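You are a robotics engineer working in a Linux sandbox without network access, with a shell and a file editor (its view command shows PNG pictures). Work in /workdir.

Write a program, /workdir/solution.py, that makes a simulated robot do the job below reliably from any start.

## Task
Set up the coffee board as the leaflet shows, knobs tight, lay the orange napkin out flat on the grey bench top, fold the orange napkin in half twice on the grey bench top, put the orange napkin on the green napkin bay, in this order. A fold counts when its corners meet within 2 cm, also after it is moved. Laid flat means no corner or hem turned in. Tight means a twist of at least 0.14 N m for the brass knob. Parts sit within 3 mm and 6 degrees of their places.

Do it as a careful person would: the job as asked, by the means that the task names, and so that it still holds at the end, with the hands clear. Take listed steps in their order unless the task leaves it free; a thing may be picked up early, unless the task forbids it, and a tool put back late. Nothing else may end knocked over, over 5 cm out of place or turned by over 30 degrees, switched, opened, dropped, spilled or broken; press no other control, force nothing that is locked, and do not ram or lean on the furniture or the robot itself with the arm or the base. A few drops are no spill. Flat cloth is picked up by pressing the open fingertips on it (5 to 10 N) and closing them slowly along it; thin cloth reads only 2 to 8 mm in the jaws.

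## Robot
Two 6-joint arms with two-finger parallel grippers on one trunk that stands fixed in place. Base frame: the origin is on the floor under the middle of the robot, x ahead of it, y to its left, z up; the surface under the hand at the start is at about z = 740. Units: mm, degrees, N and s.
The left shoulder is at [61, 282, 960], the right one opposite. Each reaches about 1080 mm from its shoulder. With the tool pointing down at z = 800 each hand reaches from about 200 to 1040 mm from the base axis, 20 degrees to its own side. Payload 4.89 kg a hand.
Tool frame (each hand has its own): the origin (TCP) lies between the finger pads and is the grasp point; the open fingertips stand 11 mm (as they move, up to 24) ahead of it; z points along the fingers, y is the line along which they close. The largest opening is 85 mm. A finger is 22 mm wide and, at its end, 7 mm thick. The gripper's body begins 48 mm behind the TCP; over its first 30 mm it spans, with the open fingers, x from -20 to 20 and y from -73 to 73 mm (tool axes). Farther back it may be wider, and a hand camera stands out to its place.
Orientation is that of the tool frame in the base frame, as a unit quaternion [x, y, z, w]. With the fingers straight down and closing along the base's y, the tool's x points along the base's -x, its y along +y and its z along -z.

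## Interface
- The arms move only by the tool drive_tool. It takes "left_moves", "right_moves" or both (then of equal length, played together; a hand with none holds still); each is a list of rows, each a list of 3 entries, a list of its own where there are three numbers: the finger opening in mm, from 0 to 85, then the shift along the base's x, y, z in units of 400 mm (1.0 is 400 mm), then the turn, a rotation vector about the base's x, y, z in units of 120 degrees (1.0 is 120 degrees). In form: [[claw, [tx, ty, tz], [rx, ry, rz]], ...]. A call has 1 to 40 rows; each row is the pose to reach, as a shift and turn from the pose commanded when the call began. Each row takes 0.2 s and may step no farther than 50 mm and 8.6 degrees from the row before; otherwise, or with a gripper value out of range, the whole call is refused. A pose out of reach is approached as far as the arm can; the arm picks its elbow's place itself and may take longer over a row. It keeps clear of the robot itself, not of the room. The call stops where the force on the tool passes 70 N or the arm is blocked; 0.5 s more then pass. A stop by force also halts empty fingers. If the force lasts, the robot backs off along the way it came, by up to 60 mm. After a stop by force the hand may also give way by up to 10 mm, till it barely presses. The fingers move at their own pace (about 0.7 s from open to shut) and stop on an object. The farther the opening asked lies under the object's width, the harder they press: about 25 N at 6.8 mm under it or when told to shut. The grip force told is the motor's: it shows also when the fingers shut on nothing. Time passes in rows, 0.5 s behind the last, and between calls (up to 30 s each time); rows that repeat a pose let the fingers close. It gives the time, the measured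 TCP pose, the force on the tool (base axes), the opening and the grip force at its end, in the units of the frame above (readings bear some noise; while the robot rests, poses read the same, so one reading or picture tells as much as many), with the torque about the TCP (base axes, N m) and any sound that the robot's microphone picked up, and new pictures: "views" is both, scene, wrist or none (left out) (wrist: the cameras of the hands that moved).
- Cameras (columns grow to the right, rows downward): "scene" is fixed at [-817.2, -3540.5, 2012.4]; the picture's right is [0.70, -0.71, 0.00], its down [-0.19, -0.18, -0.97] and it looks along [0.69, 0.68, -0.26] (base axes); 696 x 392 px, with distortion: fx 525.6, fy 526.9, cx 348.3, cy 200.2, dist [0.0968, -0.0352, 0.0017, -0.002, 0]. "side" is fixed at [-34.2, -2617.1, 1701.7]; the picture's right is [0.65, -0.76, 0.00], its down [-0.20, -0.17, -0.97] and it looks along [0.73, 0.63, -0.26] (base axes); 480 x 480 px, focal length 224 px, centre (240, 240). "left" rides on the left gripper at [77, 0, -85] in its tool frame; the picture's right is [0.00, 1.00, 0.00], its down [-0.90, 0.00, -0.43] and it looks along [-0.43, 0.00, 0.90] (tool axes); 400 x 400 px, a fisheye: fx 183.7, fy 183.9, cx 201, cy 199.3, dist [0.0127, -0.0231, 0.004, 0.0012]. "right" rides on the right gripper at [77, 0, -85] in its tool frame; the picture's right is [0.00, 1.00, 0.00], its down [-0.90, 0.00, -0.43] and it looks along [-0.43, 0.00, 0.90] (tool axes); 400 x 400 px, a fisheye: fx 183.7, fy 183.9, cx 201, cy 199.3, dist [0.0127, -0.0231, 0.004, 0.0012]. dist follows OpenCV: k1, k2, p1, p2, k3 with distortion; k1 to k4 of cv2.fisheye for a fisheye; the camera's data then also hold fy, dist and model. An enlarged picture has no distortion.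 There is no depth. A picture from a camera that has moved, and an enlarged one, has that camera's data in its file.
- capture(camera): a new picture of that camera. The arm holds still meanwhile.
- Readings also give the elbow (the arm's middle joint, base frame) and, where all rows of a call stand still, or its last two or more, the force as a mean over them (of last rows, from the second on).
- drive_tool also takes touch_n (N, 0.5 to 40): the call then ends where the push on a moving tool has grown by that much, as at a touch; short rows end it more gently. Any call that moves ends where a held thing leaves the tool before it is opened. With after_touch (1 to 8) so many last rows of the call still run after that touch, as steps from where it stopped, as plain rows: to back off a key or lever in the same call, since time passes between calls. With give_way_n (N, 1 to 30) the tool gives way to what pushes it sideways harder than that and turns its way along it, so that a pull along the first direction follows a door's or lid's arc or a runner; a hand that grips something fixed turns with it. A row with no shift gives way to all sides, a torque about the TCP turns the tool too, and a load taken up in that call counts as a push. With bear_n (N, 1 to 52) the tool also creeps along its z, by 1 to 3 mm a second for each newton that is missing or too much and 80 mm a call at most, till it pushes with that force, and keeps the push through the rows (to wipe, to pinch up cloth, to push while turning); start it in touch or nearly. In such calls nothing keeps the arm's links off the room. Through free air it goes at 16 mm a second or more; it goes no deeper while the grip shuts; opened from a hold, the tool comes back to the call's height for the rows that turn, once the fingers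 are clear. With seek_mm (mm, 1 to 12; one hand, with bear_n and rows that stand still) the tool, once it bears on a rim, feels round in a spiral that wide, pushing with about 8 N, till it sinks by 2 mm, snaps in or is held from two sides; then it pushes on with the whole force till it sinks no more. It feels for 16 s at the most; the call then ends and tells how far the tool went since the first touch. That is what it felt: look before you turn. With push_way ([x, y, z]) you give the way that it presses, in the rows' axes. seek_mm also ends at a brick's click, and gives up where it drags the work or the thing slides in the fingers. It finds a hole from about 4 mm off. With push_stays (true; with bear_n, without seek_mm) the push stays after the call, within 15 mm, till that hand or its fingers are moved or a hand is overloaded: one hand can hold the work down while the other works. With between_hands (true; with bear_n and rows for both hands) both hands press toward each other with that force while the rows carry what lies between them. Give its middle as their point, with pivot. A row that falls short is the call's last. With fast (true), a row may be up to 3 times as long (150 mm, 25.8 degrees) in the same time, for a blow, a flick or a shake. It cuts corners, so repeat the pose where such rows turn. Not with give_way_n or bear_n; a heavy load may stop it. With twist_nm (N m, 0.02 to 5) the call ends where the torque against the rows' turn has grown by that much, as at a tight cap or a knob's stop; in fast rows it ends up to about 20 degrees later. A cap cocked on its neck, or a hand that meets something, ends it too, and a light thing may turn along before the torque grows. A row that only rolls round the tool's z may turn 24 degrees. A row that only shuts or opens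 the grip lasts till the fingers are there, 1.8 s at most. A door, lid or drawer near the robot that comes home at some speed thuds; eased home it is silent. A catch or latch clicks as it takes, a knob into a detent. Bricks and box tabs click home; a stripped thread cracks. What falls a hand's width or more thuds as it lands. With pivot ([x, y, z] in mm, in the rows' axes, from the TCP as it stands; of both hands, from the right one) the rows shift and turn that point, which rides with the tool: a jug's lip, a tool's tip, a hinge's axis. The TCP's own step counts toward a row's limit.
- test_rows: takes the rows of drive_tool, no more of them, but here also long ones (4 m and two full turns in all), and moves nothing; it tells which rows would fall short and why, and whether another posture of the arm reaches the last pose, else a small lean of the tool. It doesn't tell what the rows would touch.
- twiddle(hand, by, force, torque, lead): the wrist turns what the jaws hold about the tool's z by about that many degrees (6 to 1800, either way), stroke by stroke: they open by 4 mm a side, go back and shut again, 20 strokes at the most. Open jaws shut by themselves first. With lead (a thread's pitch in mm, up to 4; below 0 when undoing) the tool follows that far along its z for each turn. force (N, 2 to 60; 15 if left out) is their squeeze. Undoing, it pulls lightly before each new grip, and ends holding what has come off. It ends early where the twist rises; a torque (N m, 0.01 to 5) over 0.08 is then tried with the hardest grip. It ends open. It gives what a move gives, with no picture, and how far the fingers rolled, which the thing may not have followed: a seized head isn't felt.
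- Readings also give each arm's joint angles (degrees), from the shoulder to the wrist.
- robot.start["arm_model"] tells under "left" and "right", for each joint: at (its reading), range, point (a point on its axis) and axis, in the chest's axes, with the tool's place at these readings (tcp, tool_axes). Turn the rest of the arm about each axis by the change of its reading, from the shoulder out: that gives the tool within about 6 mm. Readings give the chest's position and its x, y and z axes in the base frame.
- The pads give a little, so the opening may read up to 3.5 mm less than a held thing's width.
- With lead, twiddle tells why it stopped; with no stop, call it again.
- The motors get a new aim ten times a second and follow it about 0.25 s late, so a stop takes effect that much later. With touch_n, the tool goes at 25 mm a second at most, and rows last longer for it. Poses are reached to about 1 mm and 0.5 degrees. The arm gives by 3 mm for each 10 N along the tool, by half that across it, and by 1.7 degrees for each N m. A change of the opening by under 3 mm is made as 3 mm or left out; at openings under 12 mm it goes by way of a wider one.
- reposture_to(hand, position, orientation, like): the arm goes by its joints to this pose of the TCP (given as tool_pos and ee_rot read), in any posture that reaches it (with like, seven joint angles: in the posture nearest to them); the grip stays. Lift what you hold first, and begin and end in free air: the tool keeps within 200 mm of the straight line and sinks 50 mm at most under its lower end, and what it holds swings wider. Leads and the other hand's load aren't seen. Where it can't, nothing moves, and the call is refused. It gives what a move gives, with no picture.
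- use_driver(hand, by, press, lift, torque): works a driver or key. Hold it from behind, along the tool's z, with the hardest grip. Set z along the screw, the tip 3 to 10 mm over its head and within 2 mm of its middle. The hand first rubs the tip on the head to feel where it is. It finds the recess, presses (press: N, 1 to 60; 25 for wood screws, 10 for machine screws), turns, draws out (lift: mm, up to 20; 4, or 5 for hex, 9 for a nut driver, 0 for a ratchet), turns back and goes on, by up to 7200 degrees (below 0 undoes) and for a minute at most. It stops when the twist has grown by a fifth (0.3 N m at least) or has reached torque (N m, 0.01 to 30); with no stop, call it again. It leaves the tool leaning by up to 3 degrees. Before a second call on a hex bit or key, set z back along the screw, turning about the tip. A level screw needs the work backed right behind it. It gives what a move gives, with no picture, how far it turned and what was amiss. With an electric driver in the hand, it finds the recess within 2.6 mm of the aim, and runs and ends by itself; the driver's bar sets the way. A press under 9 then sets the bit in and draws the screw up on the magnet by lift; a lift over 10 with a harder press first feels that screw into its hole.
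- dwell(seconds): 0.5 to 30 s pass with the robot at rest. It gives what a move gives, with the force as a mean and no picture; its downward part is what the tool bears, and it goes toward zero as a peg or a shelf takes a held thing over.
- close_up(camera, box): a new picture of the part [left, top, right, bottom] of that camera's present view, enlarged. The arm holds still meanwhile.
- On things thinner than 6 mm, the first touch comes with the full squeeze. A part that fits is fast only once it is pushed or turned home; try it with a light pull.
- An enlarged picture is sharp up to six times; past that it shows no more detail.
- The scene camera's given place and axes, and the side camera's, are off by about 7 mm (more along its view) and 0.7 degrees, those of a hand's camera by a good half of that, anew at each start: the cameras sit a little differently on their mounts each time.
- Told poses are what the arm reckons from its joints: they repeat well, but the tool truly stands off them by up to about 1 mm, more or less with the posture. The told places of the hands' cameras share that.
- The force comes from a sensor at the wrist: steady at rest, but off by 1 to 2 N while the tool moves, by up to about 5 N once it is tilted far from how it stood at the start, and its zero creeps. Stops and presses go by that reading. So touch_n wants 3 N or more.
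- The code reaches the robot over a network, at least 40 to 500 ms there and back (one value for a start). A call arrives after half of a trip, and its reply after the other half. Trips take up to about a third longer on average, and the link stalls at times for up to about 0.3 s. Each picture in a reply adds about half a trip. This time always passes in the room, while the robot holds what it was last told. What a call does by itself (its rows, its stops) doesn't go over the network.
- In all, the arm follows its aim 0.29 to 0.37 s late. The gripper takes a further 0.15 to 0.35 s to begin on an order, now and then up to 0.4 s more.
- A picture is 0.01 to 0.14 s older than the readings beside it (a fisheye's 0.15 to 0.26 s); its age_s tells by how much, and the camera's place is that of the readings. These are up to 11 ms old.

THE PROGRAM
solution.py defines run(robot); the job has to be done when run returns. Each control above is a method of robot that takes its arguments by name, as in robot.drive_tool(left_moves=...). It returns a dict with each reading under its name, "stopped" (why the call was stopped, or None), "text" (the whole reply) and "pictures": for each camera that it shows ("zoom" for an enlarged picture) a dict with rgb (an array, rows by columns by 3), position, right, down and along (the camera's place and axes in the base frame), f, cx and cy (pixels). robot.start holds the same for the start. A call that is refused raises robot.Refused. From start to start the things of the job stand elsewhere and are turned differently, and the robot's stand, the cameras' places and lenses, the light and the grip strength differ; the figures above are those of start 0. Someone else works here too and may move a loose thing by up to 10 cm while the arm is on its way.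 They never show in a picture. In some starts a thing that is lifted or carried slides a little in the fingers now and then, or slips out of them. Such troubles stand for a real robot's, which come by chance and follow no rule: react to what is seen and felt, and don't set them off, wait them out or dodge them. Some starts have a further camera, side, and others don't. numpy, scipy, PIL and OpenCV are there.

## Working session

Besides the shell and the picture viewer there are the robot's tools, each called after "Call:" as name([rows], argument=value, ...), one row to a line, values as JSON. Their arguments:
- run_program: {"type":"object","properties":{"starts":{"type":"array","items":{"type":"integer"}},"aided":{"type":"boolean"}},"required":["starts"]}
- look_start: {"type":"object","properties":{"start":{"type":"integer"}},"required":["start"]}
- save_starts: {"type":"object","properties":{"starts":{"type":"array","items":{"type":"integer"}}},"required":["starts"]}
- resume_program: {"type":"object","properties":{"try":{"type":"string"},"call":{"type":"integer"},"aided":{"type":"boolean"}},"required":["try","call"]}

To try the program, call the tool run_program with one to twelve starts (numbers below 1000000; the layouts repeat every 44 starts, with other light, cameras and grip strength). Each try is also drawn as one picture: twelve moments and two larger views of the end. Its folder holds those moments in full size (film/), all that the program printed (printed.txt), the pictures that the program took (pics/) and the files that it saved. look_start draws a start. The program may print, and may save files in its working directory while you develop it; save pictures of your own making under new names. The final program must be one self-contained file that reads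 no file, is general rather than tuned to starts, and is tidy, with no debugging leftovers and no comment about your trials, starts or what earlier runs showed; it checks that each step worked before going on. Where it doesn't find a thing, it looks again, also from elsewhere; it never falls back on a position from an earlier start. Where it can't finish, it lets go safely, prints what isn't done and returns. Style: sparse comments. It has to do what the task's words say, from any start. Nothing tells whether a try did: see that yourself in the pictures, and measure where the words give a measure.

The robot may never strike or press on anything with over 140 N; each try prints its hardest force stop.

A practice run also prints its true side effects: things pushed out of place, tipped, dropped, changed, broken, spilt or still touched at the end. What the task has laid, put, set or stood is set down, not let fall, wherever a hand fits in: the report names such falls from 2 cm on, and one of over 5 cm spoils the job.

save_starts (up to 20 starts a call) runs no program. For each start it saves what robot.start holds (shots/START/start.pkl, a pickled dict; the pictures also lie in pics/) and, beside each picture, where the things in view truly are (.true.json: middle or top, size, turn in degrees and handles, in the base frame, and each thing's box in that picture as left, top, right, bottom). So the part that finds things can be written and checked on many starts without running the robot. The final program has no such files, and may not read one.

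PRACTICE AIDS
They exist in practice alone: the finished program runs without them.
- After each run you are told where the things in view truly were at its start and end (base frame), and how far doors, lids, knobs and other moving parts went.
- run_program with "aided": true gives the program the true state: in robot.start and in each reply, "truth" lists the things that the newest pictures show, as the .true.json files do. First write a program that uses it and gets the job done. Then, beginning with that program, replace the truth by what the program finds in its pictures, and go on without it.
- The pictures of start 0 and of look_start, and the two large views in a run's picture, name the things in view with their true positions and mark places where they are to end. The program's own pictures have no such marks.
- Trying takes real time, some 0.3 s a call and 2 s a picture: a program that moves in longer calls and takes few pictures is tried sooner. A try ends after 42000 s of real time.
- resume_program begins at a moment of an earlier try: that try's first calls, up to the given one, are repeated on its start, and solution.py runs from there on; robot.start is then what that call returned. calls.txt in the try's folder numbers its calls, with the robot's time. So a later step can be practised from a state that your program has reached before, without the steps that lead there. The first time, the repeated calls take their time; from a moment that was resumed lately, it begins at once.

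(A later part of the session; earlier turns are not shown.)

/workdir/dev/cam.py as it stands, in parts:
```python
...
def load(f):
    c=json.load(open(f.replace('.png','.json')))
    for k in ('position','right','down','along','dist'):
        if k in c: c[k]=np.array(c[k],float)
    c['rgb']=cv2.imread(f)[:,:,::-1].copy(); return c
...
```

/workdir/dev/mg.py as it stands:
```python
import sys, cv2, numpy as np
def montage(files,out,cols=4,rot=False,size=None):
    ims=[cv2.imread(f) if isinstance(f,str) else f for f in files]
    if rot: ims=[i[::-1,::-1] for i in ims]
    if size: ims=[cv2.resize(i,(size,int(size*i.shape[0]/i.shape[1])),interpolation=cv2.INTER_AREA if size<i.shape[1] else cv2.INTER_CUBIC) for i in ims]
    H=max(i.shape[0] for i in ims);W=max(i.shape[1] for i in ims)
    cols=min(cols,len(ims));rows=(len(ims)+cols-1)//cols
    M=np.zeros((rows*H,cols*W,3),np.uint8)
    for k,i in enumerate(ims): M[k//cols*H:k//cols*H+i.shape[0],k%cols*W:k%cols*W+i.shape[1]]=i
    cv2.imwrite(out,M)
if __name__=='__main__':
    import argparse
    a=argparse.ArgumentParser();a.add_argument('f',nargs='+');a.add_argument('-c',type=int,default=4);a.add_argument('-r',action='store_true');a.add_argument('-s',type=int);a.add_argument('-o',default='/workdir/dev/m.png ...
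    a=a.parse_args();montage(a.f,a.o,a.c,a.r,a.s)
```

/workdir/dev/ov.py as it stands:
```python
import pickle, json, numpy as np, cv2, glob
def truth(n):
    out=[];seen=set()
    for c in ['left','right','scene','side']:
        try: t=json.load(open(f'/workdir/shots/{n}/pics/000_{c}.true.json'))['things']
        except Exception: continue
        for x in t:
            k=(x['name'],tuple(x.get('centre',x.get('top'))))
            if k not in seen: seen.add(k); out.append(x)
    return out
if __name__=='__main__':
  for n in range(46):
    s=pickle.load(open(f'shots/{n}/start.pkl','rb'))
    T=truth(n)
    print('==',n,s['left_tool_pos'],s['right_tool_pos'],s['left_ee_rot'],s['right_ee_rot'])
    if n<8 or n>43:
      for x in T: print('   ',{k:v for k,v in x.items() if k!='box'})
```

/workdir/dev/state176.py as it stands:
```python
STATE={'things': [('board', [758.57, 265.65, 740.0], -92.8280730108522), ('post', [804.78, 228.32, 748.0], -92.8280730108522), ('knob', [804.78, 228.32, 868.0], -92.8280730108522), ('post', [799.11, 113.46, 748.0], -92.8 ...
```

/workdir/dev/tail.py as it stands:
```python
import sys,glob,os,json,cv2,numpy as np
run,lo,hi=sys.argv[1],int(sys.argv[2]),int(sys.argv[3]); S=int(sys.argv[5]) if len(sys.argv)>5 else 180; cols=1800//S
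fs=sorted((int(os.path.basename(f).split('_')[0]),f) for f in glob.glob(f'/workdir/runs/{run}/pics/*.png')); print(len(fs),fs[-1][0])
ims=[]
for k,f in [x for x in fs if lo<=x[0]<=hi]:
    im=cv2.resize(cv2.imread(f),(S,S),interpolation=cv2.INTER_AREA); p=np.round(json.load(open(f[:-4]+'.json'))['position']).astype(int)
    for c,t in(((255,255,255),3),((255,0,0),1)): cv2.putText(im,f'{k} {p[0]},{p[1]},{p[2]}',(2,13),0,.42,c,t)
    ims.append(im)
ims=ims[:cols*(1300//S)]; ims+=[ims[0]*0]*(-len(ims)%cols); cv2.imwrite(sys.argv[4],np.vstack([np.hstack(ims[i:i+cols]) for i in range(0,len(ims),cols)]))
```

```bash
cd /workdir; cat src/f_search.py; grep -n "def pinpoint" -A45 src/e_scene.py
```

```text
# ---------------------------------------------------------------- finding what has fallen or been moved

def sphere(kind, middle):
    """Points that take in a thing with this middle, however it lies."""
    reach = np.hypot(norm(kind.points[:, :2]).max(), kind.height / 2) * 1.3 + 8
    return np.r_[ring(middle, reach), ring(middle + 0.6 * reach * UP, 0.8 * reach)]


def perched(kind, middle):
    """Whether a thing with this middle must lie on top of other parts."""
    return middle[2] > BENCH + 14 + kind.height / 2 + kind.radius


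def buried(scene, kind, middle):
    """Whether a thing with this middle would lie within another; the bridge can, with a post through its hole."""
    return scene.inside(middle, scene.all(POST) if kind.upright is BRIDGE else ()) and not perched(kind, middle)


def refit(kind, views, place, shift=(0, 0, 0), turn=(0, 0, 0)):
    """Fits the thing in all its freedoms, after nudging it about its middle; gives its support and place."""
    centre = Place(kind.middle(place), heading(place.axis))
    start = centre * Place(shift, Rot.from_rotvec(turn, degrees=True)) * centre.inverse() * place
    reaches = np.minimum((4, 2.5, 1.5, 1), max(kind.radius, kind.height / 2) / 5)
    place = fit(kind.edges, start, views, doubt(kind, 3, 5, 3, 5), reaches, Place(kind.middle(start), start.rot))
    singly = [fit(kind.edges, place, [view], doubt(kind, 0.5, 0.5, 0.5, 0.5), (1, 0.5)) for view in views]
    score = np.mean([support(kind.edges, own, view) for own, view in zip(singly, views)])
    for own, view in zip(singly, views) if kind.upright.marks else ():
        marks = own.world(np.concatenate([mark(own.local(view.eye)) for mark in kind.upright.marks]))
        if len(marks) and score > 0.5:
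            score += 0.5 / len(views) * (match(view, marks, 0.7)[2].mean() - 0.55)
    return score - 0.12 * (place.lean > 100 and kind.upright not in (KNOB, POST)), place  # pots fall foot first


def likeliest(pairs):
    return max(pairs, key=lambda pair: pair[0])


def polish(kind, views, starts):
    """The best fit near any of these places, with its support."""
    pair, steps = likeliest(refit(kind, views, start) for start in starts), np.r_[np.eye(3), -np.eye(3)]
    for size in np.array([0.5, 0.25]) * min(kind.radius, 25):
        lying = pair[1].lean > 15 and kind.upright is not BRIDGE
        pair = likeliest([pair] + [refit(kind, views, pair[1], size * step) for step in steps])
        turns = *(min(12, 700 / kind.height) * steps), (0, 180 * lying, 0), (0, 0, 90), (0, 0, -90)
        pair = likeliest([pair] + [refit(kind, views, pair[1], turn=turn) for turn in turns])
        if kind.upright is POST and lying:
            pair = likeliest([pair, refit(kind, views, pair[1], (-20, 0, 0), (0, 180, 0))])
    return pair


def any_pose(kind, views, middle, hints=()):
    """How a thing lies that has its middle near this point, and how well the views bear that out."""
    areas = [np.clip(view.lift(view.project(sphere(kind, middle)), BENCH), middle - 300, middle + 300) for view in views]
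    charts = [Chart(view, Grid(area.min(0) - 20, area.max(0) + 20, 1.0)) for view, area in zip(views, areas)]
    found, region = [polish(kind, views, hints)] if hints else [], Grid.around(middle, 18 + kind.height / 3, 1.5)
    for lean in kind.upright.leans:
        yaws = np.arange(0, 360 if lean % 180 else kind.period or 1, 6.7)
        levels = [BENCH] if lean else BENCH + np.array([0, 8, 16])
        if perched(kind, middle):
            levels = middle[2] - kind.middle(resting(kind, lean))[2] + np.array([-10, 0, 10])
        tries = [(kind, charts[0], yaws[k:k + 3]) for k in range(0, len(yaws), 3)]
        tries += [(kind.upright, chart, yaws) for chart in charts if not lean]
        found.append(polish(kind, views, [chart.search(model, region, z, sector, lean=lean)[0][1]
                                          for model, chart, sector in tries for z in levels]))
    log('   poses', middle.round(), [(round(float(s), 2), round(p.lean), round(heading(p.axis))) for s, p in found], 'colour', colouring(kind, likeliest(found)[1], views[0]))  #dev
    return likeliest(found)


def examine(scene, hand, kind, middle):
    """How a thing lies near this point after a look at both its ends, and how well the views bear that out."""
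    views = [close_up(hand, sphere(kind, middle))]
    score, place = any_pose(kind, views, middle)
    keep('first', views[0], (place.pos, place.rot.as_quat(), kind.name))  #dev
    if score < 0.55 or colouring(kind, place, views[0]) < 0.25:
        return 0.0, None
    middle = kind.middle(place)
    level = max(860, middle[2] + max(kind.height / 2, kind.radius) + 45)
    hull, lens = kind.hull(place), hand.rot.inv().apply(views[0].eye - hand.pos)
    for end in (place.yaw if kind.upright is BRIDGE else heading(place.axis)) + np.array([0, 180]):
        stands = []
        for yaw in end + np.array([0, 35, -35, 70, -70]):
            pos = within_reach(hand, at(middle - 70 * way(yaw), level), (yaw, 0))
            pos = within_reach(hand, pos + max(scene.headroom(body(hand, pos, (yaw, 0), 85)), 0) * UP, (yaw, 0))
            stands.append((scene.in_sight(pos + frame(yaw).apply(lens), hull) - abs(yaw - end) / 400, pos, (yaw, 0)))
        share, pos, turn = likeliest(stands)
        if share > 0.5 * scene.in_sight(views[0].eye, hull):
            travel(scene, hand, pos, turn, 85)
            view = close_up(hand, sphere(kind, middle))
            views += [view] * int(view.shows(hull).mean() > 0.7)
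    sight = unit(views[0].eye - middle)
    score, place = any_pose(kind, views, middle, [Place(place.pos + by * sight, place.rot) for by in range(-24, 25, 4)])
    [keep('end', view, (place.pos, place.rot.as_quat(), kind.name)) for view in views[1:]]  #dev
    return score * (kind.hull(place)[:, 2].min() > BENCH - 5 and not buried(scene, kind, kind.middle(place))), place


def strays(scene, hand, kind, spot):
    """Points round a spot at which a fallen thing may lie: on its level, the bare bench, the napkin, the board or anything low."""
    view = max(picture(hand), close_up(hand, ring(at(spot, BENCH), 205)), key=lambda view: view.focal[0])
    grid = Grid.around(spot, 300, 2.0)
    keep('strays', view)  #dev
    points = grid.points(BENCH)
    bench = (np.abs(points - scene.centre)[..., :2] < (370, 680)).all(-1)
    whole = Chart(view, grid, bench & view.shows(points))

    def likely(chart, centre, reach, z):
        found = [pair for lean in kind.upright.leans for pair in chart.search(kind, Grid.around(centre, reach, 3.0), z, lean=lean)]
        return [kind.middle(place) for score, place in sorted(found, key=lambda pair: -pair[0]) if score > 0.2]

    middles = likely(whole, spot, 70, spot[2] + 5)[:1] if spot[2] > BENCH + 35 else []
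    free, cloth = scene.open_to(view, points), np.zeros(grid.shape, np.uint8)
    for cell in grid.cells(scene.cloth).astype(int):
        cv2.circle(cloth, cell[::-1].tolist(), 7, 1, -1)
    for seen, z, count in ((free & (cloth == 0), BENCH, 2), (free, BENCH + 4, 1),
                           (scene.open_to(view, points, scene.all(BOARD)) & ~free, BENCH + 14, 2),
                           (scene.open_to(view, points, [thing for thing in scene.things if thing.kind.height < 30]), BENCH + 4, 1)):
        most = len(middles) + count
        for rough in likely(Chart(view, grid, bench & seen), spot, 220, z)[:5]:
            for middle in likely(whole, rough, 45, z)[:1] + [rough] if len(middles) < most else ():
                if all(norm(middle - other) > 25 for other in middles) and not buried(scene, kind, middle):
                    middles.append(middle)
                    log('   stray', middles[-1].round())  #dev
    return middles


def search(scene, kind, near):
    """The place of a thing that may stand or lie anywhere on the bench, or None; a doubtful find waits for a second look."""
    known, best = list(scene.things), (0.68 if kind is POST else 0.63, None)
    spots = sorted(scene.centre + dots((-190, 150), (-480, -160, 160, 480), 0), key=lambda spot: norm(spot - near))
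    for spot in [near] + spots:
        hand = scene.bot.left if spot[1] > 60 else scene.bot.right
        look_over(scene, hand, spot)
        scene.scan(hand, [kind])
        standing, scene.things = [thing.place for thing in scene.things[len(known):]], list(known)
        if standing and kind is not KNOB:
            return standing[0]
        for middle in map(kind.middle, standing) if standing else strays(scene, hand, kind.fallen, spot):
            look_over(scene, hand, spot)
            best = likeliest([best, examine(scene, hand, kind.fallen, middle)])
            if best[0] > 0.77:
                return best[1]
        if best[1] is not None and spot is not near:
            break
    return best[1]


def refind(scene, thing, riders=()):
    """Searches for a thing that is no longer where it was; the riders will have gone with it."""
    log('refind', thing.kind.name)  #dev
    kind, known = thing.kind.upright, scene.things
    if kind is POST:
        follow_holder(scene)
    scene.things = [other for other in known if other not in (thing, *riders)]
    try:
        place = search(scene, kind, at(kind.middle(thing.place), thing.place.pos[2]))
    finally:
        scene.things = known
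    if place is None:
        raise Lost(f"the {kind.name} is not to be found on the bench")
    log(' found', kind.name, kind.middle(place), round(place.lean), round(heading(place.axis)), [(x['centre'], x['tilt']) for x in true(scene.bot, {v: k for k, v in _NM.items()}[kind.name])])  #dev
    if norm(place.pos - thing.place.pos) > 15:
        thing.missed = []
    if place.lean < (2.5 if kind is BRIDGE else 8):
        foot = kind.middle(place) - kind.height / 2 * UP
        thing.kind, thing.place = kind, Place(at(foot, foot[2] if foot[2] > BENCH + 3 else BENCH), place.yaw)
    else:
        thing.kind, thing.place = kind if kind is POST else kind.fallen, place


def follow_holder(scene):
    """Looks whether the post holder has been moved, and with it the posts that stand in it."""
    holder, hand = scene.one(HOLDER), scene.bot.right
    before = holder.place
    posts = [post for post in scene.all(POST) if norm(before.local(post.place.pos)) < 35 and post.place.lean < 8]
    look_over(scene, hand, before.pos - [60, 0, 0])
    place = pinpoint(hand, HOLDER, before, 12, True)
    if place is None:
        refind(scene, holder, posts)
    else:
        holder.place = place
    holder.place = Place(holder.place.pos, before.yaw + wrap(holder.place.yaw - before.yaw, 180))
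    for post in posts:
        post.place = holder.place * before.inverse() * post.place


def survey(scene):
    """Checks both cameras against the board, and finds every part."""
    scene.bot.together(*[[(at(hand.pos, max(hand.pos[2], 1060)), None, 85)] for hand in scene.bot.hands])
    find_all(scene, [BOARD, LEAFLET])
    for hand, spots in zip(scene.bot.hands, ([(580, 200), (580, 500)], [(580, -60), (800, -120)])):
        if not any(calibrate(scene, hand) for _ in range(2)):
            raise Trouble(f"the {hand.name} camera could not be checked against the board")
        for spot in spots:
            look_over(scene, hand, spot)
            scene.scan(hand, [kind for kind in COUNTS if hand.side < 0 or kind not in (HOLDER, POST, KNOB)])
    find_all(scene)
    for kind in [kind for kind in COUNTS if kind.width]:
        while kind in scene.missing():
            scene.things.append(Thing(kind, Place(scene.centre)))
            refind(scene, scene.things[-1])


68:def pinpoint(hand, kind, guess, reach, expected=False, view=None):
69-    """The exact place of a thing that should stand near the guess, or None."""
70-    turns = range(0, 360, 45) if kind is MUG else (0,)
71-    view = view or close_up(hand, [kind.hull(guess * Place(np.zeros(3), turn), reach / 2 + 3) for turn in turns])
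72-    if guess.lean > 12 or kind.upright is not kind:
73-        place = fit(kind.edges, guess, [view], [1.5, 1.5, 0.3, 0.5, 0.5, 2], axes=Place(kind.middle(guess)))
74-        keep('lying', view, (place.pos, place.rot.as_quat(), kind.name))  #dev
75-        log('   lying', place.pos - guess.pos, support(kind.edges, place, view))  #dev
76-        return place if support(kind.edges, place, view) > 0.4 else None
77-    extent = norm(kind.points[:, :2]).max()
78-    pitch = max(1.0, extent / 70)
79-    corners = view.lift(view.project(kind.hull(guess, reach + 14)), BENCH)
80-    corners = np.clip(corners, guess.pos - 500, guess.pos + 500)
81-    chart = Chart(view, Grid(corners.min(0), corners.max(0), pitch))
82-    spread = np.degrees(min(reach / extent, 0.75))
83-    yaws = guess.yaw + np.linspace(-spread, spread, 9) if kind.period else [guess.yaw]
84-    _, place = chart.search(kind, Grid.around(guess.pos, reach, pitch), guess.pos[2], yaws, 1)[0]
85-    slack, reaches = doubt(kind, lean=1.0 * (kind is POST)), np.array([2, 1.2, 0.7, 0.5]) * pitch
86-
87-    def best(starts):
88-        return max((fit(kind.edges, start, [view], slack, reaches) for start in starts),
89-                   key=lambda place: support(kind.edges, place, view), default=None)
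90-
91-    place = best([place, Place(guess.pos, guess.yaw)])
92-    if kind is MUG:
93-        place = best(by_handle(view, place.pos))
94-    if kind is LID and guess.pos[2] > BENCH + 20:
95-        slack = doubt(kind, rise=0.5, lean=3)
96-        place = best([place, guess] + [Place(place.pos + 3 * UP, Rot.from_rotvec(8 * axis, degrees=True))
97-                                       for axis in ring(np.zeros(3), 1, 6) if guess.lean < 3])
98-    return place if place and borne_out(kind, place, view, expected) else None
99-
100-
101-class Scene:
102-    AREA = Grid((400, -480), (1120, 880), 3.0)
103-
104-    def __init__(self, bot):
105-        self.bot, self.things, self.cloth, self.fronts = bot, [], np.zeros((0, 3)), []
106-        self.napkin, self.hems = None, 0.0  # the napkin's middle, and the way that its loose corners point
107-
108-    @property
109-    def front(self):
110-        if not self.fronts:
111-            raise Trouble("the bench's front edge was not found")
112-        return np.median(self.fronts)
113-
```

```bash
cd /workdir; ls; D=$(ls -d */100_start190); echo $D; sed -n 245,262p $D/calls.txt | cut -c1-600; cat dev/st176.py; cat dev/n5.py; cat dev/mk.sh; cat dev/shim.py | head -80
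```

```text
dev
pics
runs
shots
solution.py
src
start0
runs/100_start190
245 617.7 s drive_tool
246 617.7 s capture
247 618.4 s close_up
248 620.3 s drive_tool
249 620.4 s close_up
250 624.7 s drive_tool
251 624.7 s close_up
252 629.9 s drive_tool
253 631.6 s drive_tool
254 631.7 s close_up
255 647.5 s drive_tool
256 649.5 s drive_tool
257 650.4 s drive_tool
258 657.9 s drive_tool
259 659.7 s drive_tool
260 660.6 s drive_tool
261 667.9 s drive_tool
262 669.7 s drive_tool
exec(open('/workdir/dev/pv.py').read())
run='093_start176'; T=truth(176)
for x in T:
    if x['name'] in('coffee board','leaflet','post holder'): print({k:v for k,v in x.items() if k!='box'})
B=[x for x in T if x['name']=='coffee board'][0]
hands=[]; sc=Scene(None)
for name,ks,wide in (('left',(9,12,14,18,21,24),27),('right',(44,46,49,53,55),58)):
    vs=[pv(run,k) for k in ks]; h=vs[0].hand; h.mount=np.zeros(6)
    for v in vs: v.hand=h
    for yaw in (0,90,180,270):
        h.mount=np.zeros(6)
        y=wrap(B['yaw']+yaw)
        if abs(wrap(y+90))>30: continue
        place=fit(BOARD.edges,Place(at(B['centre'],740),y),vs,[8,8,0,0,0,2],(9,7,5,4,3,2,1.2,.8,.5),mount=True)
        print(name,h.mount,place.pos,place.yaw,[round(support(BOARD.edges,place,v),2) for v in vs]); m=h.mount.copy()
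    w=pv(run,wide,mount=m); hands.append((m.round(3).tolist(),w.hand.white.tolist()))
    [getattr(sc,n)(w) for n in dir(sc) if n.startswith('note_') and n!='note_cloth']
print(sc.fronts)
th=[('board',place.pos.round(2).tolist(),float(place.yaw))]
S=lambda n,xy,z:th.append((n,place.world(at(xy,z)).round(2).tolist(),float(place.yaw)))
for s in SOCKETS: S('post',s,8); S('knob',s,128)
S('mug',WELLS['mug'],8);S('bridge',WELLS['mug'],118);S('dripper',WELLS['mug'],116.5);S('filter',WELLS['mug'],136);S('lid',WELLS['sugar pot'],41.7)
for n in('sugar pot','milk pot','glass'): S(n,WELLS[n],8)
open('/workdir/dev/state176.py','w').write('STATE='+repr(dict(things=th,fronts=[float(sc.front)],hands=hands))+'\n')
import traceback
def run(robot):
    b,sc=restore(robot,STATE); _CAP[0]=b.now['time']+520
    b.call('capture',camera='left'); sc.cloth=np.array(true(b,'orange napkin')[0]['own_corners'])
    try: fold_and_stow(sc)
    except Exception as e: log('TROUBLE',traceback.format_exc()[-200:])
    print(open('log.txt').read())
#!/bin/bash
# usage: mk.sh experiment.py  -> solution.py = src + dev helpers + experiment
cd /workdir; cat src/*.py dev/devhead.py "$@" > solution.py; python3 -c "import ast;ast.parse(open('/workdir/solution.py').read())"; date
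ARM={'left': {'at': [11.33, 13.51, 0.0, 89.94, 103.45, 90.0, 11.36], 'range': [[-170.0, 170.0], [-95.0, 112.0], [0.0, 0.0], [2.0, 164.0], [-66.0, 273.0], [-170.0, 170.0], [-175.0, 175.0]], 'point': [[60.0, 420.0, 0.0], [32.9, 284.7, 0.0], [32.9, 284.7, 0.0], [155.9, 393.6, 413.2], [529.8, 318.7, 322.1], [504.8, 194.2, 322.1], [602.9, 174.6, 222.1]], 'axis': [[0.0, 0.0, -1.0], [0.1965, 0.9805, 0.0], [0.0, 0.0, 0.0], [0.1965, 0.9805, 0.0], [-0.1965, -0.9805, 0.0], [0.9805, -0.1965, 0.0001], [-0.0001, 0.0001, 1.0]], 'slides': [False, False, False, False, False, False, False], 'tcp': [602.9, 174.5, 80.1], 'tool_axes': [[-1.0, -0.0005, -0.0001], [-0.0005, 1.0, -0.0001], [0.0001, -0.0001, -1.0]]}, 'right': {'at': [-1.73, 16.61, 0.0, 86.59, 103.27, 89.95, -1.7], 'range': [[-170.0, 170.0], [-95.0, 112.0], [0.0, 0.0], [2.0, 164.0], [-66.0, 273.0], [-170.0, 170.0], [-175.0, 175.0]], 'point': [[60.0, -420.0, 0.0], [64.2, -282.1, 0.0], [64.2, -282.1, 0.0], [181.7, -416.7, 407.3], [563.1, -428.2, 317.7], [567.0, -301.2, 317.7], [667.1, -304.2, 217.9]], 'axis': [[0.0, 0.0, 1.0], [0.0301, 0.9995, 0.0], [0.0, 0.0, 0.0], [0.0301, 0.9995, 0.0], [-0.0301, -0.9995, 0.0], [-0.9995, 0.0301, -0.0013], [0.0013, 0.0008, -1.0]], 'slides': [False, False, False, False, False, False, False], 'tcp': [667.2, -304.1, 75.8], 'tool_axes': [[-1.0, 0.0005, -0.0013], [0.0005, 1.0, 0.0008], [0.0013, 0.0008, -1.0]]}}
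class Shim:
    def __init__(s,robot):
        s.r=robot; st=dict(robot.start); pics={}
        for n in ('left','right'):
            rep=robot.capture(camera=n); st.update(rep); pics[n]=rep['pictures'][n]
        st['pictures']=pics; st.setdefault('arm_model',ARM); s.start=st
    def __getattr__(s,k): return getattr(s.r,k)
def resumed(robot):
    b=Bot(Shim(robot))
    for h in b.hands:
        h.claw=0.0 if h.width<9 else min(85.0,h.width); z=h.rot.apply(UP); h.turn[0]=heading(h.rot.apply([0,1,0]))-90
        h.turn[1]=round(np.degrees(np.arctan2(z@way(h.turn[0]),-z[2])))
    return b
def restore(robot,state):
    b=resumed(robot); sc=Scene(b); K={k.name:k for k in COUNTS}
    sc.things=[Thing(K[n],Place(p,y)) for n,p,y in state['things']]; sc.fronts=state['fronts']
    for h,(m,w) in zip(b.hands,state['hands']): h.mount=np.array(m); h.white=np.array(w)
    return b,sc
```

```bash
cd /workdir; ls -la runs/100_start190 | head -30; ls runs/100_start190/pics | tail -30; ls runs/100_start190/film; cat runs/100_start190/printed.txt; sed -n 150,256p runs/100_start190/calls.txt | tr '\n' ';'; cat dev/pv.py; cat dev/devhead.py
```

```text
total 1460
drwxr-xr-x   4 agent agent    4096 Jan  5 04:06 .
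drwxr-xr-x 350 agent agent   12288 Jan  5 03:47 ..
-rw-r--r--   1 agent agent    7547 Jan  1  1970 calls.txt
drwxr-xr-x   2 agent agent    4096 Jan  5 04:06 film
-rw-r--r--   1 agent agent 1318387 Jan  1  1970 film.png
drwxr-xr-x   2 agent agent    4096 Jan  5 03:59 pics
-rw-r--r--   1 agent agent     148 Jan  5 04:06 printed.txt
-rw-r--r--   1 agent agent  138533 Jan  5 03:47 solution.py
270_zoom.json
270_zoom.png
271_zoom.json
271_zoom.png
272_zoom.json
272_zoom.png
273_zoom.json
273_zoom.png
274_right.json
274_right.png
275_zoom.json
275_zoom.png
277_zoom.json
277_zoom.png
280_zoom.json
280_zoom.png
283_zoom.json
283_zoom.png
285_zoom.json
285_zoom.png
287_right.json
287_right.png
288_zoom.json
288_zoom.png
290_zoom.json
290_zoom.png
292_zoom.json
292_zoom.png
296_zoom.json
296_zoom.png
00_0s.png
01_30s.png
02_67s.png
03_91s.png
04_119s.png
05_175s.png
06_218s.png
07_302s.png
08_499s.png
09_630s.png
10_883s.png
11_944s.png
Not done: setting up the coffee board, laying the napkin flat, folding it twice and putting it on its bay (the knob could not be put in its place).
150 260.9 s drive_tool;151 262.2 s drive_tool;152 265.6 s drive_tool;153 265.7 s close_up;154 265.9 s capture;155 267.3 s drive_tool;156 269.6 s drive_tool;157 271.4 s drive_tool;158 272.9 s drive_tool;159 275.5 s drive_tool;160 278.8 s drive_tool;161 284.4 s drive_tool;162 284.4 s close_up;163 286.5 s drive_tool;164 288.3 s drive_tool;165 290.5 s drive_tool;166 291.8 s drive_tool;167 296.2 s drive_tool;168 296.3 s close_up;169 296.5 s close_up;170 296.6 s close_up;171 298.0 s drive_tool;172 300.5 s drive_tool;173 301.6 s drive_tool;174 302.8 s drive_tool;175 303.9 s drive_tool;176 307.3 s drive_tool;177 372.9 s twiddle;178 436.7 s twiddle;179 471.4 s twiddle;180 473.2 s drive_tool;181 476.3 s drive_tool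;182 476.4 s close_up;183 476.5 s close_up;184 480.7 s drive_tool;185 480.8 s close_up;186 482.8 s drive_tool;187 484.6 s drive_tool;188 486.8 s drive_tool;189 488.2 s drive_tool;190 490.3 s drive_tool;191 491.6 s drive_tool;192 494.4 s drive_tool;193 499.2 s drive_tool;194 503.0 s drive_tool;195 503.1 s capture;196 503.8 s close_up;197 505.7 s drive_tool;198 505.8 s close_up;199 512.6 s drive_tool;200 512.6 s close_up;201 517.9 s drive_tool;202 518.0 s close_up;203 535.1 s drive_tool;204 535.2 s close_up;205 537.2 s drive_tool;206 539.0 s drive_tool;207 541.2 s drive_tool;208 542.6 s drive_tool;209 546.6 s drive_tool;210 546.6 s close_up;211 546.8 s capture;212 548.2 s drive_tool;213 550.6 s drive_tool;214 552.6 s drive_tool;215 554.1 s drive_tool;216 556.7 s drive_tool;217 560.4 s drive_tool;218 566.0 s drive_tool;219 566.1 s close_up;220 568.2 s drive_tool;221 570.0 s drive_tool;222 572.4 s drive_tool;223 573.8 s drive_tool;224 575.4 s drive_tool;225 577.0 s drive_tool;226 579.7 s drive_tool;227 584.9 s drive_tool;228 588.5 s drive_tool;229 588.6 s capture;230 589.2 s close_up;231 589.4 s close_up;232 589.5 s close_up;233 589.6 s close_up;234 589.8 s capture;235 589.9 s close_up;236 593.0 s drive_tool;237 593.1 s close_up;238 598.0 s drive_tool;239 598.2 s close_up;240 603.3 s drive_tool;241 605.0 s drive_tool;242 605.1 s close_up;243 614.0 s drive_tool;244 614.1 s close_up;245 617.7 s drive_tool;246 617.7 s capture;247 618.4 s close_up;248 620.3 s drive_tool;249 620.4 s close_up;250 624.7 s drive_tool;251 624.7 s close_up;252 629.9 s drive_tool;253 631.6 s drive_tool;254 631.7 s close_up;255 647.5 s drive_tool;256 649.5 s drive_tool;exec(open('/workdir/dev/lib.py').read())
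def pv(run,k,white=None,width=85,mount=np.zeros(6)):
    f=glob.glob(f'/workdir/runs/{run}/pics/{k:03d}_*.png')[0]; d=json.load(open(f[:-4]+'.json')); d['rgb']=cv2.imread(f)[:,:,::-1]
    h=FH('left'); h.white=white; h.width=width; h.mount=mount
    A=np.column_stack([d[k] for k in('right','down','along')]); T=np.array([[0,1,0],[-.9,0,-.43],[-.43,0,.9]]).T
    h.rot=Rot.from_matrix(A@np.linalg.inv(T)); h.pos=np.array(d['position'])-h.rot.apply([77,0,-85]); v=View(d,h)
    if 'zoom' in f: v.shows=lambda p:v.inside(v.project(p),4)
    if white is None:
        if 'zoom' in f: h.white=np.array([200,190,170.])
        else: balance(v)
    return v
def crops(run,P,lo=0,hi=9999,R=60):
    ims=[]; P=np.array(P,float)
    for f in sorted(glob.glob(f'/workdir/runs/{run}/pics/*.png')):
        k=int(os.path.basename(f).split('_')[0])
        if not lo<=k<=hi or k==0: continue
        v=pv(run,k,np.array([200,190,170.])); p=v.project(P)
        if v.inside(p,5):
            r=int(max(8,R*v.focal[0]/norm(v.eye-P))); im=cv2.getRectSubPix(bgr(v),(2*r,2*r),tuple(map(float,p))); im=cv2.resize(im,(200,200),interpolation=cv2.INTER_CUBIC)
            cv2.circle(im,(100,100),30,(0,255,0),1); cv2.putText(im,f'{k} {np.round(v.eye).astype(int)}',(2,14),0,.45,(255,255,255),2); cv2.putText(im,f'{k} {np.round(v.eye).astype(int)}',(2,14),0,.45,(255,0,0)); ims.append(im)
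    return ims
# ---- dev only
import time as _time, pickle as _pickle
_T0=[None]
def log(*a):
    with open('log.txt','a') as f:
        with np.printoptions(precision=2,suppress=True,linewidth=200): print(*[round(x,2) if isinstance(x,float) else x for x in a],file=f)
_N=[0]
def why():
    import sys; return sys.exc_info()[1]
def trace(bot,name,args,reply):
    _N[0]+=1
    if _T0[0] is None: _T0[0]=_time.time()
    hs=[h for h in bot.hands if h.name+'_moves' in args or args.get('hand')==h.name or args.get('camera')==h.name]
    o={k:v for k,v in args.items() if not k.endswith('_moves')}
    extra=[l for l in reply['text'].split('\n') if not l.startswith(('time','left_','right_','chest','left joints','right joints'))]
    with open('trace.txt','a') as f:
        print(_N[0],f"t={bot.now['time']} rt={_time.time()-_T0[0]:.0f}",name,o,*[f"{h.name} {h.pos.tolist()} w={h.width} F={h.force.tolist()}" for h in hs if name!='close_up'],'STOP:'+str(reply['stopped']) if reply.get('stopped') else '',extra if name!='close_up' else '',file=f)
def true(bot,name):
    t=bot.now.get('truth'); 
    if t is None: return []
    t=t['things'] if isinstance(t,dict) else t
    return [x for x in t if x['name']==name]
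# ---- end dev
_K=[0]
def keep(tag,v,extra=None):
    _K[0]+=1
    with open(f'v{_K[0]:03d}_{tag}.pkl','wb') as f:
        _pickle.dump(dict(tag=tag,hand=v.hand.name,data=dict(v.data),tool=(v.tool[0],v.tool[1].as_quat(),v.tool[2]),extra=extra,mount=v.hand.mount,white=v.hand.white,call=_N[0]),f)
_NM={'coffee board':'board','coffee dripper':'dripper','mesh filter':'filter','enamel mug':'mug','sugar pot':'sugar pot','milk pot':'milk pot','small water glass':'glass','sugar pot lid':'lid','stand bridge':'bridge','stand post':'post','brass knob':'knob','post holder':'post holder','leaflet':'leaflet'}
def versus(bot,name,place):
    t=bot.now.get('truth')
    if t is None: return ''
    t=t['things'] if isinstance(t,dict) else t
    c=[x for x in t if _NM.get(x['name'])==name and 'centre' in x]
    if not c: return 'no truth'
    x=min(c,key=lambda x:norm(np.array(x['centre'])-place.pos)); p=at(x['centre'],x['foot_top_z'][0])
    if name=='mug': p=p-10.5*way(x['yaw']-90)
    return f"[err {np.round(place.pos-p,1).tolist()} yaw {wrap(place.yaw-x['yaw'],90 if name=='post' else 180):.1f} truetilt {x['tilt']}]"
```

```bash
cd /workdir; sed -n 1,67p src/e_scene.py; sed -n 113,260p src/e_scene.py; sed -n 325,420p runs/100_start196/calls.txt | tr '\n' ';'
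```

```text
# ---------------------------------------------------------------- what stands where

class Thing:
    """A thing in its place; seat is its place on the board once it is fitted, held its place in the hand."""

    def __init__(self, kind, place):
        self.kind, self.place, self.seat, self.held, self.gripped = kind, place, None, None, None
        self.home, self.missed = None, []  # where it stood before it was set aside, and the grips that failed

    def gaps(self, points):
        """Level and upright distances of points from each of the thing's solids."""
        local, solids = self.place.local(points)[..., None, :], self.kind.solids
        beyond = np.abs(local[..., :2] - solids[:, :2]) - solids[:, 2:4]
        return norm(np.maximum(beyond, 0)) + np.minimum(beyond.max(-1), 0) - solids[:, 4], local[..., 2] - solids[:, 5]

    def silhouette(self, view):
        return cv2.convexHull(np.clip(view.project(self.place.world(self.kind.shell)), -4000, 4000).astype(np.int32))


def body(hand, pos, turn, opening):
    """Points on the underside of the hand and wrist."""
    half, end = opening / 2, tip(opening)
    finger = np.array([(11, half, end), (11, half + 7, end), (11, half + 13, end - 6), (13, half + 14, end - 38),
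                       (15, half + 33, end - 47), (15, half + 32, end - 62), (14, 61 + half / 4.5, end - 85),
                       (19, half + 5, end - 43), (19, half / 2 + 10, end / 2 - 47)])
    points = [finger * [x, y, 1] for x in (1, 0, -1) for y in (1, -1)]
    points += [dots((-20, 0, 20), (-20, 0, 20), -48), dots((-56, -40, 66, 82), (-15, 0, 15), -84),
               dots((96,), (-14, 14), -105), ring(-102 * UP, 38), ring(-190 * UP, 45, 8)]
    rot = frame(*turn)
    joint, wrist = hand.posture(pos, rot)[3], pos - rot.apply(hand.length * UP)
    shell = np.r_[ring(-35 * UP, 55, 6), [-68 * UP]]
    return np.concatenate([rot.apply(np.concatenate(points)) + pos, joint + shell, (joint + wrist) / 2 + shell])


def doubt(kind, shift=2.0, turn=3.0, rise=0.0, lean=0.0):
    return [shift, shift, rise, lean, lean, turn if kind.period else 0]


def borne_out(kind, place, view, expected):
    """Whether the picture shows the thing there; colours fade in the hand's shadow, so edges do for a known one."""
    edges, colours = support(kind.edges, place, view), colouring(kind, place, view)
    log('   check', kind.name, place.pos, round(place.yaw, 1), edges, colours)  #dev
    keep(kind.name.replace(' ', '_'), view, (place.pos, place.rot.as_quat()))  #dev
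    if kind is LEAFLET:
        return edges > 0.4 and edges + colours > 0.95
    if kind is POST:
        return edges > 0.66
    if kind is KNOB and (min(edges, colours) > 0.44 or edges > 0.61 and colouring(kind.fallen, place, view) > 0.4):
        return True
    return edges > 0.61 and (expected or colours > 0.3)


def by_handle(view, pos):
    """The mug's likely places: turned to where its handle shows redder than what lies to either side."""
    yaws = np.arange(0, 360, 2.0)
    loop = np.array([(r, z) for r in (35, 38, 41) for z in (50.5, 16.5)] + [(44, 48), (44, 19)] + [(45.7, z) for z in range(24, 45, 5)])
    points = pos + loop[:, 1:] * UP + way(yaws - 90)[:, None] * loop[:, :1]
    colours = view.sample(view.project(points)) / view.hand.white
    red = (colours[..., 0] - colours[..., 1]) / (colours[..., 0] + colours[..., 1] + 0.1)
    climb = (view.eye - points) * ((60 - loop[:, 1]) / (view.eye[2] - points[..., 2]))[..., None]
    seen = view.shows(points) & np.all([norm((points + s * climb - pos)[..., :2]) > 30 for s in np.linspace(0, 1, 6)], 0)
    sides = [np.roll(red, by, 0) for by in (-7, 7)]
    contrast = (np.clip(red - (np.maximum(*sides) + np.mean(sides, 0)) / 2, -0.1, 0.3) * seen).sum(1) / np.maximum(seen.sum(1), 6)
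    log('   handle', yaws[contrast.argmax()], contrast.max(), np.sort(contrast[np.abs(wrap(yaws - yaws[contrast.argmax()])) > 15])[-1])  #dev
    return [Place(pos, yaws[contrast.argmax()] + by) for by in (0, -4, 4) if contrast.max() > 0.06]



    @property
    def centre(self):
        """About the middle of the bench top."""
        return np.array([self.front + 357, self.one(BOARD).place.pos[1] - 200, BENCH])

    def all(self, kind):
        return [thing for thing in self.things if thing.kind.upright is kind]

    def one(self, kind):
        if not self.all(kind):
            raise Trouble(f"the {kind.name} was not found")
        return self.all(kind)[0]

    def move_board(self, place):
        self.one(BOARD).place = place
        for thing in self.things:
            if thing.seat is not None:
                thing.place = place * thing.seat

    def missing(self):
        return [kind for kind, count in COUNTS.items() if len(self.all(kind)) < count]

    def inside(self, point, skip):
        return any((np.maximum(*thing.gaps(point)) < -4).any() for thing in self.things if thing not in skip)

    def room(self, spots, skip=()):
        """Level distance of bench spots from the nearest thing, the napkin and the front edge."""
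        gaps = [thing.gaps(spots)[0].min(-1) for thing in self.things if thing not in skip]
        if len(self.cloth):
            gaps.append(norm(spots[..., None, :2] - self.cloth[:, :2]).min(-1) - 12)
        return np.min(gaps + [spots[..., 0] - self.front - 25], 0)

    def room_for(self, thing, spots, yaw):
        """The gap that would be left round the thing if it stood at these spots."""
        centres, radius = thing.kind.discs
        return self.room(spots[..., None, :] + spin(yaw).apply(centres), [thing]).min(-1) - radius

    def crowding(self, points, skip=()):
        """How tight it is for points that come straight down to these places; infinite if they would touch."""
        if points[:, 2].min() < BENCH + 0.8:
            return np.inf
        cost = 0.0
        for thing in self.things:
            if thing not in skip and norm(thing.place.pos - points[0]) < thing.kind.radius + 380:
                level, upright = thing.gaps(points)
                gap = np.maximum(level, 4 * upright).min()
                cost += np.inf if gap < 2.5 else np.exp(-gap / 8)
        return cost + 0.4 * self.on_cloth(points)

    def on_cloth(self, points):
        """How near low points come to the napkin: 1 on it, 0 far from it."""
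        low = points[points[:, 2] < BENCH + 50]
        return np.exp(-norm(low[:, None, :2] - self.cloth[:, :2]).min(initial=1e3) / 15)

    def headroom(self, points, skip=(), margin=18):
        """By how much the points must be raised to pass over everything near them."""
        need = BENCH + 75 - points[..., 2].min()
        for thing in self.things:
            if thing not in skip:
                level, upright = thing.gaps(points)
                need = max(need, np.where(level < margin, margin - upright, -np.inf).max())
        return need

    def open_to(self, view, points, skip=()):
        """Which points the picture shows, with no known thing before or behind them."""
        hidden = np.zeros(view.rgb.shape[:2], np.uint8)
        for thing in self.things:
            if thing not in skip:
                cv2.fillConvexPoly(hidden, thing.silhouette(view), 255)
        return view.shows(points) & (view.sample(view.project(points), cv2.dilate(hidden, np.ones((5, 5)))) == 0)

    def in_sight(self, eye, points):
        """The share of the points that no known thing hides from this eye."""
        rays, hidden = points[:, None] + unit(eye - points)[:, None] * np.arange(6, 200, 4.0)[:, None], False
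        for thing in self.things:
            level, upright = thing.gaps(rays)
            hidden |= ((np.maximum(level, upright) < -1) & (upright > -thing.kind.solids[:, 5])).any((1, 2))
        return 1 - np.mean(hidden)

    def note_cloth(self, view):
        """Brings what is known of the napkin's place up to date."""
        grid = Grid(self.AREA.low - 40, (1000, 700), 4.0)
        points = grid.points(BENCH + 4)
        orange = self.open_to(view, points) & (likeness(view.tones(points), "orange") > 0.5)
        labels, _ = ndimage.label(ndimage.binary_opening(orange, iterations=2))
        areas = np.bincount(labels[labels > 0], minlength=1) * grid.pitch ** 2
        kept = self.cloth[~self.open_to(view, self.cloth)] if len(self.cloth) else self.cloth
        self.cloth = np.r_[kept, points[::3, ::3][(areas[labels] > 3000)[::3, ::3]]]

    def note_front(self, view):
        """Finds the bench's front edge: the first long straight edge on the way to the robot."""
        xs, ys = np.arange(380.0, 580, 2), np.arange(-200.0, 200, 8) + view.eye[1]
        best = []
        for slope in np.linspace(-0.08, 0.08, 9):
            points = np.stack(np.broadcast_arrays(xs[:, None] + slope * (ys - ys.mean()), ys, BENCH), -1)
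            step = norm(ndimage.gaussian_filter1d(view.tones(points), 1.0, axis=0, order=1))
            sharp = step - ndimage.median_filter(step, (11, 1)) > 0.012
            best.append((sharp & view.shows(points)).sum(1) / np.maximum(view.shows(points).sum(1), 25))
        share = np.max(best, 0)
        lines = xs[share > 0.75]
        if len(lines):
            self.fronts.append(lines[lines > lines.max() - 10].mean())

    def taken(self, kind, place, view):
        """Whether a likely place is merely a known thing, or a drawing on the leaflet."""
        for thing in self.things:
            if kind is LEAFLET:
                if thing.kind is BOARD and thing.place.local(place.pos)[1] < 105:
                    return True
            elif thing.kind is LEAFLET:
                if cv2.pointPolygonTest(thing.silhouette(view), view.project(place.pos).tolist(), False) > 0:
                    return True
            elif thing.gaps(place.pos)[0].min() < 5 and not (thing.kind is HOLDER and place.pos[2] > BENCH + 3):
                return True
        return False

    def scan(self, hand, kinds=COUNTS):
        """Looks for whatever is still missing in what the hand's camera sees now."""
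        view = picture(hand)
        if hand.white is None:
            balance(view)
        keep('scan', view)  #dev
        chart = Chart(view, Grid(self.AREA.low - 40, (1300, 930), 2.0))
        for kind in [kind for kind in self.missing() if kind in kinds]:
            yaws = np.arange(-115, -64, 5.0) if kind in (BOARD, LEAFLET) else [0.0] if kind is POST else None
            found = chart.search(kind, self.AREA, yaws=yaws, most=8)
            if kind is POST:
                found = [(1, holder.place * Place((x, 0, 6))) for holder in self.all(HOLDER) for x in (-28, 28)] + found
            found = [place for score, place in found if score > 0.15 and not self.taken(kind, place, view)]
            found = found[:COUNTS[kind] + 1 + 2 * (kind is POST)]
            if kind is KNOB:  # where its top glares, its sides still gleam
                bare = Chart(view, chart.grid, self.open_to(view, chart.grid.points(BENCH)))
                found += [place for score, place in bare.search(kind.fallen, self.AREA, most=3) if score > 0.2]
            for guess in found:
                if kind in self.missing() and not self.taken(kind, guess, view) and view.shows(kind.hull(guess)).mean() > 0.6:
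                    place = pinpoint(hand, kind, guess, 6 if guess.pos[2] > BENCH else 14)
                    if place is not None and not self.taken(kind, place, view):
                        self.things.append(Thing(kind, place))
        self.note_cloth(view)
        if hand.mount.any():
            self.note_front(view)


325 904.9 s drive_tool;326 907.4 s drive_tool;327 909.9 s drive_tool;328 911.3 s drive_tool;329 913.8 s drive_tool;330 914.0 s close_up;331 914.4 s close_up;332 915.9 s drive_tool;333 918.2 s drive_tool;334 922.9 s drive_tool;335 924.6 s drive_tool;336 927.2 s drive_tool;337 927.4 s close_up;338 927.7 s close_up;339 931.6 s drive_tool;340 931.8 s close_up;341 933.4 s drive_tool;342 935.8 s drive_tool;343 938.1 s drive_tool;344 939.6 s drive_tool;345 943.7 s drive_tool;346 943.9 s close_up;347 944.2 s close_up;348 945.8 s drive_tool;349 948.0 s drive_tool;350 949.3 s drive_tool;351 950.5 s drive_tool;352 951.8 s drive_tool;353 956.0 s drive_tool;354 957.9 s drive_tool;355 960.3 s drive_tool;356 960.5 s close_up;357 960.8 s close_up;358 964.6 s drive_tool;359 964.8 s close_up;360 970.6 s drive_tool;361 970.8 s close_up;362 974.6 s drive_tool;363 974.8 s close_up;364 978.4 s drive_tool;365 978.6 s capture;366 979.2 s capture;367 979.5 s close_up;368 983.5 s drive_tool;369 983.7 s close_up;370 991.7 s drive_tool;371 991.9 s close_up;372 997.3 s drive_tool;373 999.1 s drive_tool;374 999.3 s close_up;375 1009.9 s drive_tool;376 1010.0 s close_up;377 1013.6 s drive_tool;378 1013.8 s capture;379 1014.4 s capture;380 1014.7 s close_up;381 1018.9 s drive_tool;382 1019.0 s close_up;383 1024.9 s drive_tool;384 1025.1 s close_up;385 1030.7 s drive_tool;386 1032.5 s drive_tool;387 1032.7 s close_up;388 1045.7 s drive_tool;389 1045.9 s close_up;390 1049.2 s drive_tool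;391 1049.4 s capture;392 1050.0 s capture;393 1050.3 s close_up;394 1054.5 s drive_tool;395 1054.7 s close_up;396 1059.7 s drive_tool;397 1059.9 s close_up;398 1065.5 s drive_tool;399 1067.1 s drive_tool;400 1067.3 s close_up;401 1079.8 s drive_tool;402 1080.0 s close_up;403 1083.3 s drive_tool;404 1083.5 s capture;405 1084.2 s capture;406 1084.5 s close_up;407 1088.5 s drive_tool;408 1088.7 s close_up;409 1093.8 s drive_tool;410 1094.0 s close_up;411 1099.5 s drive_tool;412 1101.4 s drive_tool;413 1101.5 s close_up;414 1114.8 s drive_tool;415 1117.0 s drive_tool;416 1117.2 s close_up;417 1120.4 s drive_tool;418 1120.6 s capture;419 1121.2 s capture;420 1121.4 s close_up;
```

```bash
cd /workdir; cat dev/lib.py; grep -ln "righting" dev/*.py; python3 dev/tail.py 100_start190 262 296 /tmp/t190.png; python3 - <<'E'
import json,glob
for k in (288,290,292,296):
    d=json.load(open(glob.glob(f'/workdir/runs/100_start190/pics/{k}_*.json')[0])); print(k,d)
E
```

```text
import sys,glob,pickle,json,os
exec(''.join(open(f).read() for f in sorted(glob.glob('/workdir/src/*.py'))))
def trace(*a): pass
def keep(*a): pass
def versus(*a): return ''
def log(*a): print(*a)
np.set_printoptions(precision=2,suppress=True,linewidth=200)
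class FH:
    def __init__(s,name): s.name=name; s.white=None; s.mount=np.zeros(6); s.side=1 if name=='left' else -1
def views(d,pat='*'):
    H={n:FH(n) for n in('left','right')}; out=[]
    for f in sorted(glob.glob(f'{d}/v[0-9][0-9][0-9]_{pat}.pkl')):
        r=pickle.load(open(f,'rb')); h=H[r['hand']]; h.pos,h.rot,h.width=r['tool'][0],Rot.from_quat(r['tool'][1]),r['tool'][2]
        if 'mount' in r:
            h=FH(r['hand']); h.pos,h.rot,h.width=r['tool'][0],Rot.from_quat(r['tool'][1]),r['tool'][2]; h.mount=r['mount']; h.white=r['white']
        v=View(r['data'],h); v.call=r.get('call'); v.tag=r['tag']; v.file=f; v.extra=r.get('extra'); out.append(v)
    return out
def bgr(v,s=1):
    im=np.clip(v.rgb,0,255).astype(np.uint8)[:,:,::-1].copy()
    return cv2.resize(im,None,fx=s,fy=s,interpolation=cv2.INTER_CUBIC) if s!=1 else im
sys.path.insert(0,'/workdir/dev')
from mg import montage
def show(ims,cols=4,out='/workdir/dev/m.png',rot=False,size=None): montage(ims,out,cols,rot,size)
def draw(v,items,s=2,text=None):
    im=bgr(v,s)
    for model,place in items:
        pairs=place.world(outline(model,place,v)); 
        if not len(pairs): continue
        px=v.project(pairs[:,0]); _,_,w,near=match(v,pairs,0.6)
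        for p,ok in zip(px,(w>.3)&near):
            cv2.circle(im,tuple(np.round(((p+.5)*s-.5)*8).astype(int)),int(9+2*s),(0,255,0) if ok else (255,0,255),-1,cv2.LINE_AA,3)
    if text: cv2.putText(im,text,(3,18),0,.55,(255,255,255),3); cv2.putText(im,text,(3,18),0,.55,(0,0,0),1)
    return im
def measure(build,g0,items,slack,reaches=(1.5,1,.7,.5,.5),mount=False,gs=2.0):
    """joint fit of shape parameters; items: list of [place, views]"""
    keys=list(g0); g=np.array([g0[k] for k in keys],float); free=np.flatnonzero(slack)
    for reach in reaches:
        hands=list({id(v.hand):v.hand for _,vs in items for v in vs}.values()) if mount else []
        n=len(g)+len(items)*len(free)+6*len(hands)
        H=np.zeros((n,n)); b=np.zeros(n); rows=[]
        M=build(**dict(zip(keys,g))); Ms=[build(**dict(zip(keys,g+1e-3*np.eye(len(g))[k]))) for k in range(len(g))]
        for i,(pl,vs) in enumerate(items):
            for v in vs:
                v.mounted(v.hand.mount); e=outline(M,pl,v); q,a,w,_=match(v,pl.world(e),reach)
                f=lambda pl,e:((v.project(pl.world(e[:,0]))-q)*a).sum(1)
                r=f(pl,e); J=np.zeros((len(r),n))
                for k,m in enumerate(Ms):
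                    e2=outline(m,pl,v)
                    if len(e2)==len(e): J[:,k]=(f(pl,e2)-r)/1e-3
                for j,k in enumerate(free):
                    d=np.eye(6)[k]*.01; J[:,len(g)+i*len(free)+j]=(f(Place(pl.pos+d[:3],Rot.from_rotvec(d[3:],degrees=True)*pl.rot),e)-r)/.01
                if mount:
                    o=len(g)+len(items)*len(free)+6*[id(h) for h in hands].index(id(v.hand))
                    for k in range(6): v.mounted(v.hand.mount+np.eye(6)[k]*.01); J[:,o+k]=(f(pl,e)-r)/.01
                    v.mounted(v.hand.mount)
                rows.append((J,r,w,np.full(len(r),max(.5,.3*reach*v.focal[0]/norm(pl.pos-v.eye)))))
        J,r,w,wd=[np.concatenate(x) for x in zip(*rows)]; st=np.zeros(n)
        pri=np.r_[np.full(len(g),gs),np.tile(np.array(slack)[free],len(items)),np.tile([3,3,3,.5,.5,.5],len(hands))]**-2.0
        for _ in range(6):
            W=w/(1+((r+J@st)/wd)**2)/(4*wd**2); st=-np.linalg.solve(J.T@(J*W[:,None])+np.diag(pri),J.T@(W*r))
        g+=st[:len(g)]
        for i,it in enumerate(items):
            d=np.zeros(6); d[free]=st[len(g)+i*len(free):len(g)+(i+1)*len(free)]; it[0]=Place(it[0].pos+d[:3],Rot.from_rotvec(d[3:],degrees=True)*it[0].rot)
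        for j,h in enumerate(hands): o=len(g)+len(items)*len(free)+6*j; h.mount=h.mount+st[o:o+6]
    for _,vs in items:
        for v in vs: v.mounted(v.hand.mount)
    return dict(zip(keys,np.round(g,2).tolist()))
from ov import truth
def startviews(n):
    s=pickle.load(open(f'/workdir/shots/{n}/start.pkl','rb')); out=[]
    for k in('left','right'):
        h=FH(k); h.pos,h.rot,h.width=np.array(s[k+'_tool_pos']),Rot.from_quat(s[k+'_ee_rot']),85.
        out.append(View(s['pictures'][k],h))
    return out

KINDS={k.name.replace(' ','_'):k for k in COUNTS}
def checks(d,pat='*',sel=None,cols=6,size=320):
    ims=[]
    for v in views(d,pat):
        k=KINDS.get(v.tag.replace('held_',''))
        if k is None or v.extra is None: continue
        pl=Place(v.extra[0],Rot.from_quat(v.extra[1])); s,c=support(k.edges,pl,v),colouring(k,pl,v)
        if sel and not sel(v,s,c): continue
        ims.append(draw(v,[(k.edges,pl)],1,f'{os.path.basename(v.file)[1:4]} {v.tag} {s:.2f} {c:.2f}'))
    return ims
def picview(run,k,mount=np.zeros(6),white=None,width=85.,name='left'):
    f=glob.glob(f'/workdir/runs/{run}/pics/{k:03d}_*.png')[0]; d=json.load(open(f[:-4]+'.json')); d['rgb']=cv2.imread(f)[:,:,::-1]
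    h=FH(name); h.mount=np.array(mount,float); h.white=white if white is not None else np.array([200,190,170.]); h.width=width
    h.pos,h.rot=np.array(d['position'])+[0,0,2000],Rot.identity(); v=View(d,h); v.shows=lambda p:v.inside(v.project(p),4); return v
dev/d2.py
dev/sol092.py
dev/sol100.py
dev/u4.py
90 296
288 {'position': [569.8, -32.8, 1163.6], 'right': [0.0009, 1.0, 0.002], 'down': [0.9028, -0.0018, 0.4299], 'along': [0.4299, 0.0014, -0.9028], 'f': 1492.2, 'cx': 832.3, 'cy': 494.8, 'age_s': 0.164}
290 {'position': [569.8, -32.8, 1163.6], 'right': [0.0009, 1.0, 0.002], 'down': [0.9028, -0.0018, 0.43], 'along': [0.43, 0.0014, -0.9028], 'f': 1492.2, 'cx': 832.3, 'cy': 494.8, 'age_s': 0.161}
292 {'position': [542.2, -254.7, 943.8], 'right': [-0.3758, 0.9266, -0.0055], 'down': [0.8385, 0.3426, 0.4237], 'along': [0.3945, 0.1547, -0.9058], 'f': 1492.2, 'cx': 238.3, 'cy': -120.7, 'age_s': 0.166}
296 {'position': [817.1, -146.0, 943.5], 'right': [0.3773, -0.926, 0.001], 'down': [-0.8341, -0.3393, 0.4348], 'along': [-0.4023, -0.1649, -0.9005], 'f': 1492.2, 'cx': 242.3, 'cy': -112.2, 'age_s': 0.182}
```

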